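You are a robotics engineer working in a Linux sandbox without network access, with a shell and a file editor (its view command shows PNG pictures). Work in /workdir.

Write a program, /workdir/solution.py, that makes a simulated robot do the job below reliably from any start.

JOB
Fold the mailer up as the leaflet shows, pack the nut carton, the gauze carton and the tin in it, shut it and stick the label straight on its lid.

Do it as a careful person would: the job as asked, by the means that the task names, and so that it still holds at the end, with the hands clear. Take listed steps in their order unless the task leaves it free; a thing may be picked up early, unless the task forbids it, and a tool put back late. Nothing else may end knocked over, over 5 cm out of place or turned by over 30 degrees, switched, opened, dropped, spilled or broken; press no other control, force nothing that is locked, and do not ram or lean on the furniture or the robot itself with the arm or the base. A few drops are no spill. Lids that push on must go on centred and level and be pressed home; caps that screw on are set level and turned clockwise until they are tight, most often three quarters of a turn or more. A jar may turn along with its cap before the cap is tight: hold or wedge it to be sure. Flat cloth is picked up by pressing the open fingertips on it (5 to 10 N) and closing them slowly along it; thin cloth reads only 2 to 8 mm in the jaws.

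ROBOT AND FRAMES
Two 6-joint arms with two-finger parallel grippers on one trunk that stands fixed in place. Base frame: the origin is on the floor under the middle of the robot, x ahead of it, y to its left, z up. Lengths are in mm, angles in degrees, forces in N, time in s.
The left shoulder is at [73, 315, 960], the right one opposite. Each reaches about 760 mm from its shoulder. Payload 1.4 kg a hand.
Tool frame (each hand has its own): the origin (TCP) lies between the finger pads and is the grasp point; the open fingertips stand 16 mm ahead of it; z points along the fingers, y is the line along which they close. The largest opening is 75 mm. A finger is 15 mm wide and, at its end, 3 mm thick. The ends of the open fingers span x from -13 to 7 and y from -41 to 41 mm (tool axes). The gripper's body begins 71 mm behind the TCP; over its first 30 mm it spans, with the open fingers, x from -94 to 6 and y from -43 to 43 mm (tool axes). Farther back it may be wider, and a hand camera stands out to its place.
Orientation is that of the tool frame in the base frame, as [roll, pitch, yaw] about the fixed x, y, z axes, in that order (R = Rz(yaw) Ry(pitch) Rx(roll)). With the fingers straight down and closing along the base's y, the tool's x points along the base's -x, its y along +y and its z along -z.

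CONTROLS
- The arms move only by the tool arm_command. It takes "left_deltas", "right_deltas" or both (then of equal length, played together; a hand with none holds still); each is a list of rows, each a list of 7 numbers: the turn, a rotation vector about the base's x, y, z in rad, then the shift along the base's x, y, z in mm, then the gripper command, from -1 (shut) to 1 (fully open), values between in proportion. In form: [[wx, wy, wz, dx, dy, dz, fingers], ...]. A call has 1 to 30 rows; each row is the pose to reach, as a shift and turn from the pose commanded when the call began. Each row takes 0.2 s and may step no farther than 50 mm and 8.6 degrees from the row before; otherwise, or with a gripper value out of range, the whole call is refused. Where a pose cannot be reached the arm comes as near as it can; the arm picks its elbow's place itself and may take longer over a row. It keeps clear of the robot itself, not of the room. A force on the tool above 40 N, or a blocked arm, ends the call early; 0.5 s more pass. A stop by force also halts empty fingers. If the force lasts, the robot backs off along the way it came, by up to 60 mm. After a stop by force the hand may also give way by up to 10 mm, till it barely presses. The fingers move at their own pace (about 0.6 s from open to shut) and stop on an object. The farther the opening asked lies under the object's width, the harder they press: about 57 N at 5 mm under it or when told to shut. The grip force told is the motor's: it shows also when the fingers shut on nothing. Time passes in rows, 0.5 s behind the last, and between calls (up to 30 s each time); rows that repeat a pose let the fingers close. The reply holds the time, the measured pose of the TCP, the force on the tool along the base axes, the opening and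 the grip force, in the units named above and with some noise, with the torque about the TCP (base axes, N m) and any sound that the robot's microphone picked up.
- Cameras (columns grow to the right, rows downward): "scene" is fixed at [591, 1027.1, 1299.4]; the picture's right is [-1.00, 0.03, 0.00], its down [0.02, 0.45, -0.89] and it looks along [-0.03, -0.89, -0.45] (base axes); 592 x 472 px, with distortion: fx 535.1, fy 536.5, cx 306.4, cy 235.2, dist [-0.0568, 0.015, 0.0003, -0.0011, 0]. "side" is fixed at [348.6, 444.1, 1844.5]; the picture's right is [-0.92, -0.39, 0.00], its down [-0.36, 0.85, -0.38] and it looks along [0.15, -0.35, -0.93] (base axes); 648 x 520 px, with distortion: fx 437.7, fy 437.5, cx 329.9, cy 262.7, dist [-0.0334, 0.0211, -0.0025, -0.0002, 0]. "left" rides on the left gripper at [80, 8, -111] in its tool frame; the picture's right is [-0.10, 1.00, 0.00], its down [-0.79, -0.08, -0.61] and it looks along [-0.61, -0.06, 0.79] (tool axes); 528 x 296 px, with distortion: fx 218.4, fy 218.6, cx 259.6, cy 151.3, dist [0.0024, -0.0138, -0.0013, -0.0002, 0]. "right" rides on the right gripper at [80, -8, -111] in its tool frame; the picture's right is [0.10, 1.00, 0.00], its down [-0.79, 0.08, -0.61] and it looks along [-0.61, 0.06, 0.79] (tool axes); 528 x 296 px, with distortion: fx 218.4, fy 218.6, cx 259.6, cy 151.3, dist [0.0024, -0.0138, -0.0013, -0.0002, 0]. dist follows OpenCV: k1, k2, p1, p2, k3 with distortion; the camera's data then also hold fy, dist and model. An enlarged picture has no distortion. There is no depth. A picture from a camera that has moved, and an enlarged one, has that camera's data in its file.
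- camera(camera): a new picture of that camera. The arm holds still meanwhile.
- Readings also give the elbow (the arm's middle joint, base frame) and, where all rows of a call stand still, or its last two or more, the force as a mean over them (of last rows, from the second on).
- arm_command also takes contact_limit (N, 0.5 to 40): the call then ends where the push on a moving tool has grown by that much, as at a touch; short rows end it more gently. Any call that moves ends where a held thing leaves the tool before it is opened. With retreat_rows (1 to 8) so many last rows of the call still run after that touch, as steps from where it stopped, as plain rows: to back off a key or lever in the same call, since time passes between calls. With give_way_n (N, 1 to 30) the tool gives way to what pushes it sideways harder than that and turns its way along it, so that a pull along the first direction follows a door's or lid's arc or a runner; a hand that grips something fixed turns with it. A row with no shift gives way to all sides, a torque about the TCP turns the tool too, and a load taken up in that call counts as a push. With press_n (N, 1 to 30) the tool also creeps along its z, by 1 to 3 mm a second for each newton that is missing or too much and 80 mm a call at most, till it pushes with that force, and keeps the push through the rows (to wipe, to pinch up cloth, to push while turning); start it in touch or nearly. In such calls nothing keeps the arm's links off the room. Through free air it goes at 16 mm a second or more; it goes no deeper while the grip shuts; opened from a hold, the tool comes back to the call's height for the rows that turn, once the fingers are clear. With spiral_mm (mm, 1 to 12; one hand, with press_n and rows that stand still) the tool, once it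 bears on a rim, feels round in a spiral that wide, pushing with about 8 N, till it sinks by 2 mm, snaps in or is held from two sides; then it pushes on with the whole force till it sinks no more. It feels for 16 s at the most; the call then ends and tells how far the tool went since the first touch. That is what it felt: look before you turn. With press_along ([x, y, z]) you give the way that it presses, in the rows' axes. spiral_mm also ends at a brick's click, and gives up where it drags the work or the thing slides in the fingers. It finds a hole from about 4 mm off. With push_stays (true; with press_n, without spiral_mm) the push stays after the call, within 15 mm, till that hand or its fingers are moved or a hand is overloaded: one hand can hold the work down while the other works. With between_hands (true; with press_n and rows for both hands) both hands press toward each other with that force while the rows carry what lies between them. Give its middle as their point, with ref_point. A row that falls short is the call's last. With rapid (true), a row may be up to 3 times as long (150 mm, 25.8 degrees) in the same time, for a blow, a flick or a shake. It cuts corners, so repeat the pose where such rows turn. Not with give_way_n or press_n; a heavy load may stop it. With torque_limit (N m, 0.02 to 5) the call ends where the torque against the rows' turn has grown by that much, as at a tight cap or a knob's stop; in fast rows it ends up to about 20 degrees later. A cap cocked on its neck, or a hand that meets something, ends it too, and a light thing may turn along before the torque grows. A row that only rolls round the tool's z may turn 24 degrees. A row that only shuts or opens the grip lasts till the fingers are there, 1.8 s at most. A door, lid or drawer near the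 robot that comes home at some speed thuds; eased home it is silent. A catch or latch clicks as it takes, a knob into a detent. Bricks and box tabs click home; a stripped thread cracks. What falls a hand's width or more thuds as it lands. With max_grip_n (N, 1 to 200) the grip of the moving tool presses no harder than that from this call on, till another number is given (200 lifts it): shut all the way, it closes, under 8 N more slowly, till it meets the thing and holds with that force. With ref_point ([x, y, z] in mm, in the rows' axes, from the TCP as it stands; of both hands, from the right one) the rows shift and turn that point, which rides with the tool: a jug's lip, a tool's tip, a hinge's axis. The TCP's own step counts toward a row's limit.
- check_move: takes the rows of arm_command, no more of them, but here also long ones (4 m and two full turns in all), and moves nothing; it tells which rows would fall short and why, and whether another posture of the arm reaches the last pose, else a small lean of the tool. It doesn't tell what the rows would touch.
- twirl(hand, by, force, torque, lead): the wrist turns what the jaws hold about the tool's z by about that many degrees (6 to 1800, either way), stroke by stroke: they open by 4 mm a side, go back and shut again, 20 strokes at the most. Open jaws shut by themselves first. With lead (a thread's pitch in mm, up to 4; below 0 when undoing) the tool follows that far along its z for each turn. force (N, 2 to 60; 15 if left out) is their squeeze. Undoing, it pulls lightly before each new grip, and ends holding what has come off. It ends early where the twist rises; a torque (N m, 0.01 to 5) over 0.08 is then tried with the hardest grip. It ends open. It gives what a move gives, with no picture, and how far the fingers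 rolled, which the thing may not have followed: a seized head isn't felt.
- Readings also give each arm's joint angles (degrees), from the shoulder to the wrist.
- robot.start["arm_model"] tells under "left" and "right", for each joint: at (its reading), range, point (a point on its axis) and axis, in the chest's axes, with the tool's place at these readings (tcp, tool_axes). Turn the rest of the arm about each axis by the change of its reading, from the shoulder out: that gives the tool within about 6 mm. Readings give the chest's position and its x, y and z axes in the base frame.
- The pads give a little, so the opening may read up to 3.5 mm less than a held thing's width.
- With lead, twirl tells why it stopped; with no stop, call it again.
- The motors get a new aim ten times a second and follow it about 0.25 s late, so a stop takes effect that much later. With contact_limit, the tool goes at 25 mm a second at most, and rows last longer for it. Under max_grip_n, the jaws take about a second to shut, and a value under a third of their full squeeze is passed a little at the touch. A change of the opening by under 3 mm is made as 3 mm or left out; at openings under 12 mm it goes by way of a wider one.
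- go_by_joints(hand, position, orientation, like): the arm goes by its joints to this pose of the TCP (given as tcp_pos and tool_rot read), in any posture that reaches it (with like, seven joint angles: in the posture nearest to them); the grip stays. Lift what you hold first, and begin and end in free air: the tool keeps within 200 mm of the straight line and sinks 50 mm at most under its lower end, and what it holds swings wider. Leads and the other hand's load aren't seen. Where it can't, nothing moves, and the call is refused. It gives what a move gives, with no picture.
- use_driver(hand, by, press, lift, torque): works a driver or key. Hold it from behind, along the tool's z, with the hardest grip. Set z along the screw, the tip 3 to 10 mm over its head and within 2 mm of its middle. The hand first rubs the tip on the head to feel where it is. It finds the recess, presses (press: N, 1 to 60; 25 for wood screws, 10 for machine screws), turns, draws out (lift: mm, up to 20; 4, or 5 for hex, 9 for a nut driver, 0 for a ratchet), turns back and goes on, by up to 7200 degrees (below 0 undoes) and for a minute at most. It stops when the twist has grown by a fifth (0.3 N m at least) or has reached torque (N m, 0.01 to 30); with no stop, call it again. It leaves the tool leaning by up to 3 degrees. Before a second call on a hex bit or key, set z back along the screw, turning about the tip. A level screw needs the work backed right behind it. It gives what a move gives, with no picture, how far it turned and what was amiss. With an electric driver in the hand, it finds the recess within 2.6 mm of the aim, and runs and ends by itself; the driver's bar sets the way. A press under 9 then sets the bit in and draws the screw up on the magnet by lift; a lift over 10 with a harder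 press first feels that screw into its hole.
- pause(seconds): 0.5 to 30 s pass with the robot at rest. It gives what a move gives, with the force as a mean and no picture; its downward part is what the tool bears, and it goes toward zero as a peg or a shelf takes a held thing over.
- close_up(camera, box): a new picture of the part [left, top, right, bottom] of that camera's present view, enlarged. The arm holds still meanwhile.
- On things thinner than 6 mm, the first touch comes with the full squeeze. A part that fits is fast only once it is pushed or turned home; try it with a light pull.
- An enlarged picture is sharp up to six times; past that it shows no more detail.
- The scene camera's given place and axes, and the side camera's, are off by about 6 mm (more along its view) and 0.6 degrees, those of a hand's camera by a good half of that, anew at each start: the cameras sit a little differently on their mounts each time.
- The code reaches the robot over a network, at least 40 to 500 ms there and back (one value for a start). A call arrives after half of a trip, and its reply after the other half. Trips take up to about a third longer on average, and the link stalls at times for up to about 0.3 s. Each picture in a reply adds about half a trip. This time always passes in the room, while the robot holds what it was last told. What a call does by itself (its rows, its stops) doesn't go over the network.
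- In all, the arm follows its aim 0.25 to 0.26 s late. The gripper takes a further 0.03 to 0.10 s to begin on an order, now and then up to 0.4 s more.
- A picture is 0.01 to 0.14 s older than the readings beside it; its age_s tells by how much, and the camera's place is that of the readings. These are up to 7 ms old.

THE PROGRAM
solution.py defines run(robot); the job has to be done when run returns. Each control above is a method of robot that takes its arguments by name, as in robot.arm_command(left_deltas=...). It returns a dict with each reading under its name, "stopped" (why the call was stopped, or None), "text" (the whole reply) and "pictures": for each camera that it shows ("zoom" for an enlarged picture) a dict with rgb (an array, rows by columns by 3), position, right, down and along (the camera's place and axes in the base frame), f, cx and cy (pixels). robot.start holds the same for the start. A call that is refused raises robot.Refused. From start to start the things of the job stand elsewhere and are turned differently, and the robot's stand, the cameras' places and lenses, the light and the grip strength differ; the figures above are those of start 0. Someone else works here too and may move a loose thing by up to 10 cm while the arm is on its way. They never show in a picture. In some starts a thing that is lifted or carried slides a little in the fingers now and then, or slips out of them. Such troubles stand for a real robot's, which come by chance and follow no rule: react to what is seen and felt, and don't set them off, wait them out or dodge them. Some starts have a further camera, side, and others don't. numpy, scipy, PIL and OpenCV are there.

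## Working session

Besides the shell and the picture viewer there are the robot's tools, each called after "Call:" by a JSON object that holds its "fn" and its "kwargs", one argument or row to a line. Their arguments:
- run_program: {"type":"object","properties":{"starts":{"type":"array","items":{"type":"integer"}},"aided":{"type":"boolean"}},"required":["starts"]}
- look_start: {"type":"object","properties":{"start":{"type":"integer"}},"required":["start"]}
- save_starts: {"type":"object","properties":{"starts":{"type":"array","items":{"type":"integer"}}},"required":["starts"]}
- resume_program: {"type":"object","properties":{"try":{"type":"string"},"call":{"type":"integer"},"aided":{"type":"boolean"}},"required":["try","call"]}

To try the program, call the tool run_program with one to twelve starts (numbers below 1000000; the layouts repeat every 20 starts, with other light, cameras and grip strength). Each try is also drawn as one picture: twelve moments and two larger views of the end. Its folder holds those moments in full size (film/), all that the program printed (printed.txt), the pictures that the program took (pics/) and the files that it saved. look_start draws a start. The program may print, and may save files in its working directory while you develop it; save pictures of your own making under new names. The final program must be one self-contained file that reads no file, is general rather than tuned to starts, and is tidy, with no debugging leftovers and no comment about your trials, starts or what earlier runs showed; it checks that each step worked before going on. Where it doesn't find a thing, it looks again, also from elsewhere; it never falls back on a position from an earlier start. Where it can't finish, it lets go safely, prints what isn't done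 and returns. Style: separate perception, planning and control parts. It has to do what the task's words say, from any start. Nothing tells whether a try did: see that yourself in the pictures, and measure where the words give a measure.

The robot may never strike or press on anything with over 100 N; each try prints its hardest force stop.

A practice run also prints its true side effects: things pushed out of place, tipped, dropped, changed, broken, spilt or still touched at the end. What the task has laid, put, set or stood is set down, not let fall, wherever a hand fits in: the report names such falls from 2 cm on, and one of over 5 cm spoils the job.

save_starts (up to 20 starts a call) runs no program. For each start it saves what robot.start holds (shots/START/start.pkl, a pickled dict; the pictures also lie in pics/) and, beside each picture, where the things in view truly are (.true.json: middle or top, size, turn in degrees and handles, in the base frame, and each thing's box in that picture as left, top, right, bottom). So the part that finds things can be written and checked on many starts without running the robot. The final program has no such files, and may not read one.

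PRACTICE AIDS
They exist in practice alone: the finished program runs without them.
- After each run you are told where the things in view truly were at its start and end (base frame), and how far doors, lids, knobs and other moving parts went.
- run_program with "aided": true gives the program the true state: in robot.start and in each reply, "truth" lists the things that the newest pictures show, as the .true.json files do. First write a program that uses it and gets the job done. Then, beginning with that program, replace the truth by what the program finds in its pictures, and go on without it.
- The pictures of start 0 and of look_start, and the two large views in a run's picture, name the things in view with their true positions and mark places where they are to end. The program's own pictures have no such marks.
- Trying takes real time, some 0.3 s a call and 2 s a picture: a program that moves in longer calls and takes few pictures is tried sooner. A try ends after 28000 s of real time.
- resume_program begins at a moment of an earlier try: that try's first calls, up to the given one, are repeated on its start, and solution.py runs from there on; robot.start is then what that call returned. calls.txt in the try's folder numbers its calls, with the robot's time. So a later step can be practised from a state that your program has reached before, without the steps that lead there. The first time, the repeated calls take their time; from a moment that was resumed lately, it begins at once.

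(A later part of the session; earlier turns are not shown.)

```bash
cd /workdir
cat > src/model.py <<'EOF'


CARD = 3.0


def _mirrored(half):
    return half + [(-x, y) for x, y in half[::-1]]


def _panels():
    """name: (parent, point on the crease, direction in which the panel leaves it, outline, indices of creased edges)."""
    ear = [(85, 56.8), (129.7, 56.8), (133.6, 60.7), (133.6, 106.2), (108.9, 120.3), (85, 122)]
    panels = {
        'base': (None, (0, 0), (1, 0), _mirrored([(88.3, -54.1), (88.3, 54.1)]), (0, 1, 2, 3)),
        'front': ('base', (0, -54.1), (0, -1), _mirrored([(1e-3, -113), (5.4, -114.5), (9.4, -118.5), (10.9, -123.9),
                                                          (85, -123.9), (85, -54.1)]), (4, 5, 6)),
        'back': ('base', (0, 54.1), (0, 1), _mirrored([(85, 54.1), (85, 125.2)]), (0, 1, 2, 3)),
        'lid': ('back', (0, 125.2), (0, 1), _mirrored([(77, 125.2), (77, 229)]), (0, 1, 2, 3)),
        'tuck': ('lid', (0, 229), (0, 1), _mirrored([(71.9, 229), (71.9, 270.6), (70.3, 278.6), (65.5, 286),
                                                     (58.4, 290.7), (50.2, 292.4)]), (11,)),
    }
    for tag, k in (('L', -1), ('R', 1)):
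        sided = {
            'front_ear': ('front', 85, [(x, -y) for x, y in ear], (5,)),
            'back_ear': ('back', 85, ear, (5,)),
            'outer': ('base', 88.3, [(88.3, -55), (159.2, -55), (159.2, 55), (88.3, 55)], (1, 3)),
            'top': ('outer' + tag, 159.2, [(159.2, -51), (166.1, -51), (166.1, 51), (159.2, 51)], (1, 3)),
            'inner': ('top' + tag, 166.1, [(166.1, -51), (233, -47.9), (233, -38.5), (235.8, -37), (235.8, -19),
                                           (233, -17.5), (233, 17.5), (235.8, 19), (235.8, 37), (233, 38.5),
                                           (233, 47.9), (166.1, 51)], (11,)),
            'wing': ('lid', 77, [(77, 126.8), (86.5, 128), (96.8, 131.7), (107.2, 137.7), (117.3, 146.3),
                                 (127.5, 157.2), (137.7, 170.3), (137.7, 199.7), (77, 221.3)], (8,)),
        }
        for name, (parent, x0, outline, creased) in sided.items():
            panels[name + tag] = (parent, (k * x0, 0), (k, 0), [(k * x, y) for x, y in outline], creased)
    return panels


PANELS = _panels()
CREASES = [name for name in PANELS if name != 'base']


def panel_frames(base, folds):
    """For each panel, the frame that takes its points in the flat blank to where they are."""
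    frames = {'base': base}
    for name in CREASES:
        parent, point, out = PANELS[name][:3]
        R = rot((out[1], -out[0], 0), folds.get(name, 0.0))
        pivot = vec(*point, CARD / 2)
        frames[name] = frames[parent] @ frame(R, pivot - R @ pivot)
    return frames


def _block(x0, x1, y0, y1, z0, z1):
    return np.array([(x, y, z) for x in (x0, x1) for y in (y0, y1) for z in (z0, z1)], float)


def hand_solids(hand, gap):
    """Convex pieces of a gripper (corner points, tool frame): fingers first, then body and camera."""
    sections = [(16, -3.5, 2), (-9, -21, 5.5), (-35, -45, 16), (-49, -62, 22), (-62, -93, 22)]
    solids = []
    for k in (-1, 1):
        rings = [[(x, k * (gap / 2 + y), z) for x in (back, 6.5) for y in (0, thick)] for z, back, thick in sections]
        solids += [np.array(a + b, float) for a, b in zip(rings, rings[1:])]
    wide = max(43, gap / 2 + 22)
    y = 8 * SIDE[hand]
    return solids + [_block(-94, 6.5, -wide, wide, -71, -60), _block(-88, 4, -43, 43, -90, -71),
                     _block(-94, -12, -32, 32, -200, -90), _block(76, 110, y - 13, y + 13, -140, -105)]


class View:
    """A picture with its camera; pose takes camera axes (right, down, along) to the base frame."""

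    def __init__(self, picture):
        self.rgb = picture['rgb']
        u, _, vt = np.linalg.svd(np.column_stack([picture['right'], picture['down'], picture['along']]))
        self.pose = frame(u @ vt, picture['position'])
        self.f = vec(picture['f'], picture.get('fy', picture['f']))
        self.centre = vec(picture['cx'], picture['cy'])
        self.dist = np.array(picture.get('dist', np.zeros(5)), float)
        self.size = vec(self.rgb.shape[1], self.rgb.shape[0])

    def project(self, points, pose=None):
        c = apply(inverse(self.pose if pose is None else pose), points)
        n = np.clip(c[..., :2] / np.maximum(c[..., 2:], 5.0), -20, 20)
        x, y = n[..., 0], n[..., 1]
        r2 = np.minimum(x * x + y * y, 2.2)
        k1, k2, p1, p2 = self.dist[:4]
        xs, ys = np.clip(x, -1.5, 1.5), np.clip(y, -1.5, 1.5)
        bent = np.stack([2 * p1 * xs * ys + p2 * (r2 + 2 * xs * xs), p1 * (r2 + 2 * ys * ys) + 2 * p2 * xs * ys], -1)
        return (n * (1 + k1 * r2 + k2 * r2 * r2)[..., None] + bent) * self.f + self.centre

    def rays(self, pixels):
        K = np.array([[self.f[0], 0, self.centre[0]], [0, self.f[1], self.centre[1]], [0, 0, 1]])
        n = cv2.undistortPoints(np.asarray(pixels, float).reshape(-1, 1, 2), K, self.dist)[:, 0]
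        return np.column_stack([n, np.ones(len(n))]) @ self.pose[:3, :3].T

    def on_level(self, pixels, z):
        d = self.rays(pixels)
        return self.pose[:3, 3] + d * ((z - self.pose[2, 3]) / np.minimum(d[:, 2], -1e-3))[:, None]

    def inside(self, pixels, border=2):
        return ((pixels >= border) & (pixels <= self.size - 1 - border)).all(-1)


def sample(image, pixels):
    p = np.asarray(pixels, np.float32)
    flat = p.reshape(-1, p.shape[-2] if p.ndim > 2 else 1, 2)
    out = cv2.remap(image, flat[..., 0], flat[..., 1], cv2.INTER_LINEAR, borderMode=cv2.BORDER_REPLICATE)
    return out.reshape(p.shape[:-1] + image.shape[2:])
EOF
cat > /tmp/flat.py <<'EOF'
exec(open('src/geo.py').read()+open('src/model.py').read())
import pickle,sys
np.set_printoptions(suppress=True,linewidth=200,formatter={'float':'{:6.2f}'.format})
P=[];N=[]
for n,(par,_,_,o,cr) in PANELS.items():
    o=np.array(o,float);sg=np.sign(cv2.contourArea(o.astype(np.float32),True))
    for i in range(len(o)):
        a,b=o[i],o[(i+1)%len(o)];L=np.linalg.norm(b-a)
        if i in cr or L<5 or (n.startswith('inner') and i in (3,7)): continue
        k=int(L/5)+1;t=(b-a)/L
        for j in range(k): P.append([*(a+(b-a)*(j+.5)/k),3]);N.append([sg*t[1],-sg*t[0],0])
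for sx in (-1,1):
  for sy in (-1,1):
    for y in (21,26,31,36):
        P+=[[sx*78.7,sy*y,3],[sx*83.4,sy*y,3]];N+=[[sx,0,0],[-sx,0,0]]
P=np.array(P);N=np.array(N);TG=np.cross(UP,N)
slit=(np.abs(P[:,0])<135)&(np.abs(P[:,1])<58)
def fit(v,M,tool,h,gap):
    mask=np.zeros(v.rgb.shape[:2],np.uint8)
    for s in hand_solids(h,gap)[:-1]: cv2.fillConvexPoly(mask,cv2.convexHull(v.project(apply(tool,s)).astype(np.int32)),1)
    im=v.rgb.astype(np.float32)
    mask=cv2.dilate(mask,np.ones((25,25)))&(im.max(2)<70);mask=cv2.dilate(mask,np.ones((7,7)))
    card=np.clip(((im[...,0]-im[...,2])/(im.sum(2)+60)-.04)/.05,0,1)*(im[...,0]>90)
    red=im[...,0].copy()
    C=inverse(M)@v.pose;C0=C.copy()
    for rng in (40,30,20,12,6,3,2,2):
        u=v.project(P,C);t=v.project(P+TG*.5,C)-u;t/=np.linalg.norm(t,axis=1)[:,None]+1e-9
        n=np.c_[t[:,1],-t[:,0]];n*=np.sign(((v.project(P+N*.5,C)-u)*n).sum(1))[:,None]
        st=1 if rng>3 else .25;w=4
        s=np.arange(-rng/st-w,rng/st+w+1)*st
        pts=u[:,None]+n[:,None]*s[None,:,None]
        pr=sample(card if rng>3 else red,pts);bad=(sample(mask,pts)>0)|~v.inside(pts)
        g=sum(pr[:,w-k:len(s)-w-k]-pr[:,w+k:len(s)-w+k] for k in range(1,w+1))/w
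        g[bad[:,:-2*w]|bad[:,2*w:]]=0
        j=np.argmax(g*(1-.5*np.abs(s[w:-w])/rng if rng>3 else 1),1);I=np.arange(len(j));ok=(g[I,j]>(.4 if rng>3 else 10))&(j>0)&(j<g.shape[1]-1)&(apply(inverse(C),P)[:,2]>20)
        if rng>3: ok&=~slit
        else: ok&=~bad.any(1)
        j=np.clip(j,1,g.shape[1]-2);a,b,c=g[I,j-1],g[I,j],g[I,j+1]
        off=s[w:-w][j]+st*np.clip(.5*(a-c)/np.minimum(a-2*b+c,-1e-6),-.5,.5)
        tgt=u+n*off[:,None]
        for it in range(4):
            f=lambda C:((v.project(P[ok],C)-tgt[ok])*n[ok]).sum(1)
            d=lambda x:frame(rot_of(x[:3]/200),x[3:])
            r=f(C);J=np.array([(f(C@d(e*.01))-r)/.01 for e in np.eye(6)]).T
            wt=1/(1+(r/(rng/5))**2)**2
            x=np.linalg.solve(J.T@(J*wt[:,None])+np.eye(6)*(rng/10)**2,-J.T@(wt*r));C=C@d(x)
    r=f(C);cov=np.linalg.inv(J.T@(J*wt[:,None]))
    return C,ok.sum(),np.median(np.abs(r)),J.T@(J*wt[:,None]),(np.where(ok)[0],tgt[ok],n[ok])
if __name__=='__main__':
  for s in (1,19):
    D=pickle.load(open(f'runs/007_start{s}/cal.pkl','rb'));ims=[];out=[]
    for i,l in enumerate(D['log']):
        if 'pic' not in l: continue
        v=View(l['pic']);C,n,e,H,obs=fit(v,D['M'],l['T'],l['h'],l['gap'])
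        mount=inverse(l['T'])@v.pose
        Tt=D['M']@C@inverse(mount)
        if s==1 and len(ims)%2==0: print(l['h'],n,'%.2f'%e,l['q'].round(),apply(Tt,(0,0,16))-apply(l['T'],(0,0,16)),np.degrees(rotvec_of(l['T'][:3,:3].T@Tt[:3,:3])))
        im=v.rgb.copy()
        for p in v.project(P,C): cv2.circle(im,tuple(int(round(a)) for a in p),0,(255,0,0))
        ims.append(im);out.append(dict(l,C=C,n=n,e=e,H=H,mount=mount,obs=obs))
    pickle.dump((D['M'],out),open(f'/tmp/fit{s}.pkl','wb'))
    if s==1: cv2.imwrite('/tmp/a.png',np.vstack([np.hstack(ims[i:i+3]) for i in range(0,42,14)])[...,::-1])
EOF
python3 /tmp/flat.py
```

```text
left 175 0.09 [ 38.00  56.00  68.00  20.00  81.00 -12.00] [  3.96  -3.63   2.71] [ -1.45  -0.73   3.77]
left 243 0.08 [ 35.00  31.00  91.00  50.00  88.00  79.00] [ -0.14   1.88  -3.58] [  0.97  -1.05   3.61]
left 194 0.10 [ 24.00  33.00  86.00  40.00  73.00  54.00] [ -0.37  -0.56  -4.43] [  0.18  -1.28   4.34]
left 274 0.09 [ 39.00  38.00  93.00  22.00  99.00 -13.00] [  2.84  -7.94   2.92] [ -1.07  -0.97   3.64]
left 320 0.12 [ 35.00  38.00  94.00  40.00  79.00   9.00] [  5.55  -3.97  -3.64] [ -1.15  -1.25   4.14]
left 171 0.09 [ 59.00  44.00  90.00  30.00 107.00 -32.00] [  3.04 -10.10   1.04] [ -1.48  -0.36   3.33]
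left 204 0.09 [ 31.00  30.00 121.00  -1.00  81.00  78.00] [ -1.41   0.68  -2.41] [  0.72  -0.93   4.17]
left 194 0.12 [ 47.00  48.00  85.00  15.00  67.00 -33.00] [  1.10  -9.50   1.33] [ -1.33   0.12   4.38]
left 216 0.10 [ 58.00  48.00  52.00  77.00  91.00 -59.00] [  1.09 -13.90  -3.74] [ -1.85   0.24   3.40]
left 288 0.10 [ 38.00  32.00 108.00  14.00  78.00 -42.00] [  3.13 -11.10   4.11] [ -1.77  -0.21   4.10]
left 196 0.12 [ 38.00  56.00  63.00  48.00  65.00 -77.00] [ -1.07 -12.80   0.98] [ -1.46   1.01   4.30]
right 162 0.14 [ 16.00  44.00  78.00  56.00  96.00  28.00] [  1.74   1.44   0.73] [ -0.43  -1.00  -1.17]
right 140 0.18 [ 34.00  40.00 100.00  14.00  80.00  77.00] [  1.63  -2.50   0.28] [ -0.73  -0.88  -1.69]
right 243 0.14 [ 41.00  39.00  80.00  41.00  96.00 -12.00] [  0.83   0.67   0.73] [  0.78  -0.41  -1.30]
right 188 0.13 [ 24.00  40.00  78.00  65.00 113.00  55.00] [  1.39   5.01   0.50] [ -0.96  -0.70  -1.11]
right 195 0.15 [ 56.00  26.00 103.00  27.00 113.00 -48.00] [ -0.86   2.44  -0.84] [  0.61   0.37  -1.50]
right 172 0.10 [ 32.00  39.00  94.00  10.00  87.00  38.00] [ -0.82   0.10   1.41] [ -0.13  -0.71  -1.96]
right 192 0.13 [ 20.00  57.00  45.00  75.00  93.00  11.00] [ -0.56   3.64  -0.23] [ -0.17  -1.01  -1.49]
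right 307 0.14 [ 33.00  16.00 109.00  32.00  69.00  22.00] [  0.80   1.26  -1.08] [  0.36  -0.74  -2.13]
right 231 0.14 [ 30.00  27.00 116.00   0.00  93.00  39.00] [ -0.70   0.20   1.35] [ -0.36  -0.65  -1.87]
right 163 0.14 [ 53.00  33.00  94.00  38.00 100.00 -77.00] [ -0.19   2.45  -0.15] [  0.44   0.53  -1.40]
right 206 0.14 [ 22.00  40.00 100.00  14.00  93.00  14.00] [ -0.21   2.11   1.63] [  0.01  -0.64  -1.76]
```

View /tmp/a.png

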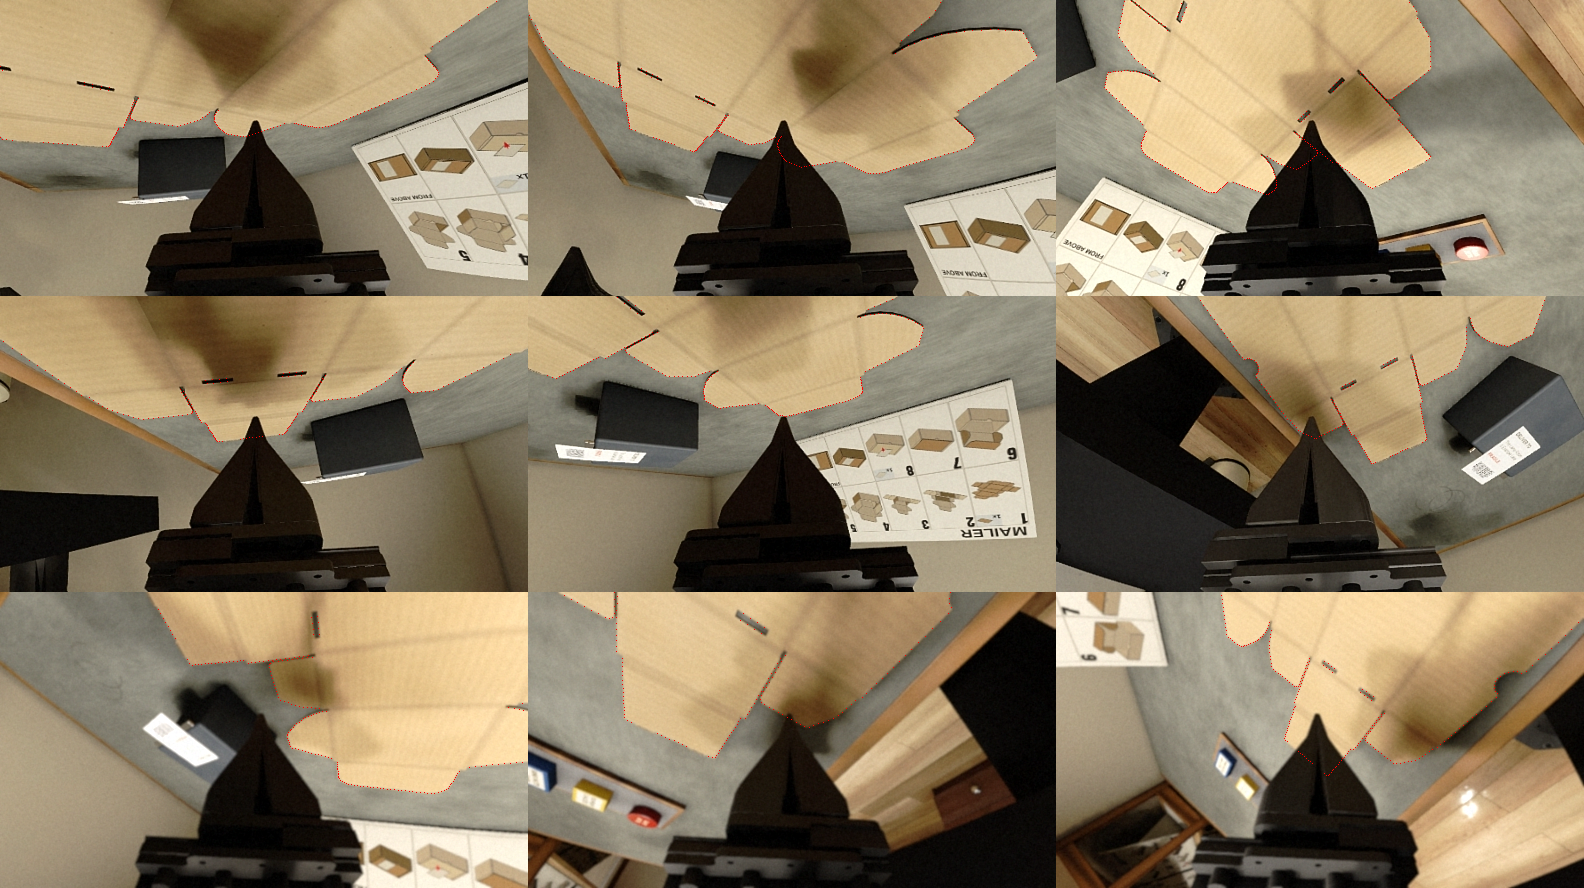

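```bash
cd /workdir && cat > /tmp/cal.py <<'EOF'
exec(open('src/geo.py').read()+open('src/model.py').read())
import pickle
from scipy.optimize import least_squares
np.set_printoptions(suppress=True,linewidth=220,formatter={'float':'{:5.2f}'.format})
def grav(h,q):
    F=link_frames(h,q);k=SIDE[h]
    ax=[F[0][:3,2]*-k,F[1][:3,1],F[2][:3,1],F[3][:3,1],F[4][:3,2]*k,F[5][:3,0]*-k]
    m=[(1,1.47,(0,0,130)),(2,.98,(120,0,54)),(3,.47,(60,0,55)),(4,.4,(0,0,0)),(5,.7,(70,0,0))]
    t=np.zeros(6)
    for i,ms,c in m:
        p=apply(F[i],c)
        for j in range(i+1): t[j]+=np.cross(p-F[j][:3,3],(0,0,-9.81e-3*ms))@ax[j]
    return t
groups={'off':6,'mount':6,'M':3,'flex':6,'dir':6,'gsign':6,'gain':6,'base':3}
for s in (1,19):
  M,L0=pickle.load(open(f'/tmp/fit{s}.pkl','rb'))
  for h in ('left','right'):
    L=[l for l in L0 if l['h']==h and l['e']<.25 and l['n']>100]
    for l in L: l['g']=grav(h,l['q']);l['d']=np.clip((l['qc']-l['q'])/vec(.2,1,.6,.5,.5,.4),-1,1)
    for use in (['off','mount','M'],['off','mount','M','flex'],['off','mount','M','flex','dir'],['off','mount','M','flex','gsign'],['off','mount','M','flex','gain'],['off','mount','M','flex','dir','gsign'],list(groups)):
        def unpack(x):
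            d={g:np.zeros(n) for g,n in groups.items()};i=0
            for g in use: d[g]=x[i:i+groups[g]];i+=groups[g]
            return d
        def res(x,raw=False):
            d=unpack(x);out=[]
            Mi=inverse(M@frame(rot_of(np.radians([*d['base'][:2],d['M'][2]])),(*d['M'][:2],d['base'][2])))
            for l in L:
                q=l['q']+d['off']+d['flex']*l['g']+d['dir']*l['d']+d['gsign']*np.tanh(l['g']/.05)+d['gain']*(l['q']-vec(35,35,90,30,90,0))/100
                C=Mi@link_frames(h,q)[-1]@l['mount']@frame(rot_of(np.radians(d['mount'][:3])),d['mount'][3:])
                E=l['mount']@inverse(l['C'])@C@inverse(l['mount'])
                out.append(np.r_[apply(E,(0,0,16))-(0,0,16),np.degrees(rotvec_of(E[:3,:3]))*3])
            if raw: return np.array(out)
            return np.r_[np.ravel(out),x*.1,d['M']*2]
        r=least_squares(res,np.zeros(sum(groups[g] for g in use)),max_nfev=6,diff_step=1e-4,method='trf')
        o=res(r.x,True);print(s,h,len(L),use[3:],np.sqrt((o**2).mean(0))/[1,1,1,3,3,3])
        if use[-2:]==['dir','gsign']: print('    ',*[f'{g}{v}' for g,v in unpack(r.x).items() if g in use])
EOF
python3 /tmp/cal.py
```

```text
1 left 22 [] [ 1.25  1.25  0.73  0.17  0.14  0.20]
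1 left 22 ['flex'] [ 1.09  1.23  0.75  0.13  0.11  0.19]
1 left 22 ['flex', 'dir'] [ 0.55  0.46  0.62  0.08  0.11  0.08]
1 left 22 ['flex', 'gsign'] [ 1.08  1.05  0.74  0.11  0.15  0.18]
1 left 22 ['flex', 'gain'] [ 0.78  0.96  0.61  0.13  0.10  0.17]
1 left 22 ['flex', 'dir', 'gsign'] [ 0.54  0.44  0.63  0.08  0.11  0.08]
     off[ 0.96 -0.42  0.13 -1.03  0.90 -3.65] mount[ 0.12  0.20  0.08  2.01  3.63  3.47] M[ 0.06  0.21 -0.74] flex[-0.00  0.05  0.14  0.17 -0.15  0.00] dir[-0.18 -0.11 -0.10 -0.06 -0.08 -0.04] gsign[ 0.00 -0.42  0.13 -1.03  0.14  0.00]
1 left 22 ['flex', 'dir', 'gsign', 'gain', 'base'] [ 0.22  0.17  0.15  0.06  0.05  0.05]
1 right 22 [] [ 1.58  1.36  0.92  0.24  0.23  0.22]
1 right 22 ['flex'] [ 1.48  1.20  0.81  0.20  0.21  0.20]
1 right 22 ['flex', 'dir'] [ 0.78  0.82  0.69  0.17  0.18  0.16]
1 right 22 ['flex', 'gsign'] [ 1.44  1.20  0.83  0.20  0.21  0.20]
1 right 22 ['flex', 'gain'] [ 0.98  0.88  0.72  0.20  0.21  0.26]
1 right 22 ['flex', 'dir', 'gsign'] [ 0.76  0.81  0.70  0.16  0.18  0.16]
     off[ 0.38 -0.27 -0.27 -2.03  0.62 -1.43] mount[ 0.08  0.30  0.02  0.10  1.97 -0.62] M[-0.10  0.20  0.44] flex[-0.00  0.04  0.23  0.46 -0.69 -0.00] dir[-0.21 -0.10 -0.09 -0.02 -0.18 -0.08] gsign[-0.00 -0.27 -0.27  0.51  0.20  0.00]
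1 right 22 ['flex', 'dir', 'gsign', 'gain', 'base'] [ 0.33  0.34  0.20  0.08  0.06  0.11]
19 left 22 [] [ 1.65  1.46  1.21  0.24  0.16  0.17]
19 left 22 ['flex'] [ 1.45  1.49  1.22  0.23  0.17  0.17]
19 left 22 ['flex', 'dir'] [ 1.10  1.23  1.03  0.20  0.16  0.09]
19 left 22 ['flex', 'gsign'] [ 1.41  1.47  1.21  0.23  0.18  0.17]
19 left 22 ['flex', 'gain'] [ 0.93  0.88  0.99  0.22  0.22  0.28]
19 left 22 ['flex', 'dir', 'gsign'] [ 1.09  1.23  1.03  0.20  0.16  0.09]
     off[-0.26  0.29 -0.61  0.76  1.06 -1.32] mount[ 0.18  0.62 -0.68 -0.81  3.07  9.04] M[-1.04 -1.74  0.50] flex[ 0.00 -0.00  0.17  0.52 -1.83  0.00] dir[-0.17 -0.13 -0.03 -0.04 -0.30 -0.04] gsign[ 0.00  0.29 -0.61  0.15  0.12  0.00]
19 left 22 ['flex', 'dir', 'gsign', 'gain', 'base'] [ 0.46  0.32  0.45  0.15  0.17  0.27]
19 right 22 [] [ 1.43  1.55  1.24  0.24  0.25  0.18]
19 right 22 ['flex'] [ 1.25  1.47  1.19  0.23  0.21  0.17]
19 right 22 ['flex', 'dir'] [ 0.94  1.06  1.17  0.22  0.21  0.21]
19 right 22 ['flex', 'gsign'] [ 1.24  1.48  1.19  0.22  0.21  0.17]
19 right 22 ['flex', 'gain'] [ 0.77  0.99  1.24  0.21  0.21  0.19]
19 right 22 ['flex', 'dir', 'gsign'] [ 0.94  1.06  1.17  0.22  0.21  0.21]
     off[-0.68  0.02 -0.34 -0.84 -1.64  0.87] mount[-0.28  0.84 -1.18  0.81 -1.21 -2.91] M[-0.74  0.69  0.33] flex[ 0.00  0.00  0.23  0.51  2.14 -0.00] dir[-0.19  0.01  0.07  0.14 -0.04  0.03] gsign[-0.00  0.02 -0.34 -0.17 -0.07  0.00]
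19 right 22 ['flex', 'dir', 'gsign', 'gain', 'base'] [ 0.39  0.27  0.26  0.06  0.07  0.08]
```

```bash
cd /workdir && cat > /tmp/k.py <<'EOF'
exec(open('src/geo.py').read())
import pickle
np.set_printoptions(suppress=True,precision=2)
for s in (1,19):
  L=pickle.load(open(f'runs/007_start{s}/cal.pkl','rb'))['log']
  A=[];b=[]
  for l in L:
    if l['tag']=='big':continue
    h=l['h'];F=link_frames(h,l['q']);k=SIDE[h]
    ax=[F[0][:3,2]*-k,F[1][:3,1],F[2][:3,1],F[3][:3,1],F[4][:3,2]*k,F[5][:3,0]*-k]
    J=np.array([np.r_[np.cross(ax[j],F[6][:3,3]-F[j][:3,3])/1000,ax[j]] for j in range(6)]).T
    A.append(-(np.linalg.inv(J.T)*np.radians(l['qc']-l['q']))[:3]);b.append(l['F'])
  A=np.vstack(A);b=np.ravel(b);K=np.linalg.lstsq(A,b,rcond=None)[0];print(K,np.std(A@K-b),np.std(b))
EOF
python3 /tmp/k.py
sed -i "s/for use in (\['off','mount','M'\],.*/for use in (['off','mount','M','flex','dir','base'],['off','mount','M','flex','dir','gain'],['off','mount','M','flex','dir','gain','quad']):/; s/'gain':6,/'gain':6,'quad':6,/; s/if use\[-2:\]==\['dir','gsign'\]/if use[-1]=='quad'/; s/+d\['gain'\]\*/+d['quad']*((l['q']-vec(35,35,90,30,90,0))\/100)**2+d['gain']*/" /tmp/cal.py; python3 /tmp/cal.py
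python3 - <<'EOF'
exec(open('src/geo.py').read()+open('src/model.py').read())
import pickle
P=pickle.load(open('runs/005_start1/grip.pkl','rb'))
ims=[]
for i in (0,3):
    v=View(P[i]['hand']);im=cv2.resize(v.rgb[100:200,150:370],None,fx=4,fy=4,interpolation=cv2.INTER_CUBIC);im=(255*(im/255.)**.6).astype(np.uint8)
    for s in hand_solids('left',P[i]['gap'])[:8]:
        cv2.polylines(im,[cv2.convexHull(((v.project(apply(P[i]['T'],s))-(150,100)+.5)*4).astype(np.int32))],True,(255,0,0))
    ims.append(im)
cv2.imwrite('/tmp/a.png',np.hstack(ims)[...,::-1])
EOF
```

```text
[25.49 24.95 22.17  0.92 -1.44  2.12] 0.6860253817292556 1.7157754412302368
[27.65 21.42 17.54 -4.41  5.05  2.42] 0.9879006551732087 1.7554835976603507
1 left 22 ['flex', 'dir', 'base'] [ 0.36  0.36  0.40  0.07  0.07  0.05]
1 left 22 ['flex', 'dir', 'gain'] [ 0.42  0.31  0.49  0.08  0.11  0.09]
1 left 22 ['flex', 'dir', 'gain', 'quad'] [ 0.40  0.32  0.46  0.08  0.09  0.08]
     off[ 1.00  0.12  0.17 -1.81  0.85 -3.73] mount[ 0.09  0.25  0.05  2.06  3.74  3.51] M[ 0.02  0.17 -0.76] flex[ 0.00 -0.04  0.16 -0.17 -2.51 -0.00] dir[-0.18 -0.09 -0.04 -0.02 -0.10 -0.05] gain[-0.19  0.36 -1.14 -1.24 -2.56  0.02] quad[-0.19 -1.94  0.17  0.60  1.75  0.11]
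1 right 22 ['flex', 'dir', 'base'] [ 0.57  0.65  0.34  0.09  0.07  0.06]
1 right 22 ['flex', 'dir', 'gain'] [ 0.56  0.55  0.73  0.16  0.19  0.19]
1 right 22 ['flex', 'dir', 'gain', 'quad'] [ 0.54  0.49  0.70  0.17  0.18  0.19]
     off[ 0.39  0.74 -1.09 -1.71  0.68 -1.25] mount[ 0.04  0.39 -0.03 -0.23  2.58 -0.70] M[-0.12  0.22  0.42] flex[ 0.00 -0.08  0.35  0.50  0.54 -0.00] dir[-0.17 -0.09 -0.07 -0.01 -0.14 -0.08] gain[-0.67  0.69 -0.65 -0.30 -0.26 -0.03] quad[ 0.93 -1.11  0.47  0.92 -2.01 -0.17]
19 left 22 ['flex', 'dir', 'base'] [ 0.90  1.10  0.75  0.20  0.15  0.14]
19 left 22 ['flex', 'dir', 'gain'] [ 0.65  0.45  0.76  0.19  0.21  0.25]
19 left 22 ['flex', 'dir', 'gain', 'quad'] [ 0.64  0.43  0.72  0.19  0.22  0.24]
     off[-0.29 -0.53 -0.80  0.95  1.09 -1.13] mount[ 0.05  0.58 -0.61 -0.24  4.40  7.87] M[-0.44 -0.82  0.53] flex[ 0.00  0.14  0.04  0.36 -1.08 -0.00] dir[-0.15 -0.12 -0.00  0.02 -0.19 -0.03] gain[-2.16 -2.46 -0.52 -0.50 -0.99  0.28] quad[ 0.37  2.75 -0.34  0.04 -0.97 -0.07]
19 right 22 ['flex', 'dir', 'base'] [ 0.55  0.51  0.51  0.07  0.09  0.06]
19 right 22 ['flex', 'dir', 'gain'] [ 0.69  0.79  1.18  0.19  0.20  0.21]
19 right 22 ['flex', 'dir', 'gain', 'quad'] [ 0.67  0.76  1.18  0.19  0.19  0.20]
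     off[-0.64  3.40 -0.50 -1.42 -1.62  1.11] mount[-0.33  0.97 -1.31  0.66 -0.19 -4.16] M[-0.37  0.37  0.32] flex[-0.00 -0.31  0.22  0.66 -0.06  0.00] dir[-0.16 -0.03  0.05  0.11 -0.04  0.01] gain[-0.76  2.65 -1.20 -0.21 -0.79  0.04] quad[ 1.83  0.31  0.34 -0.53  0.55 -0.27]
```

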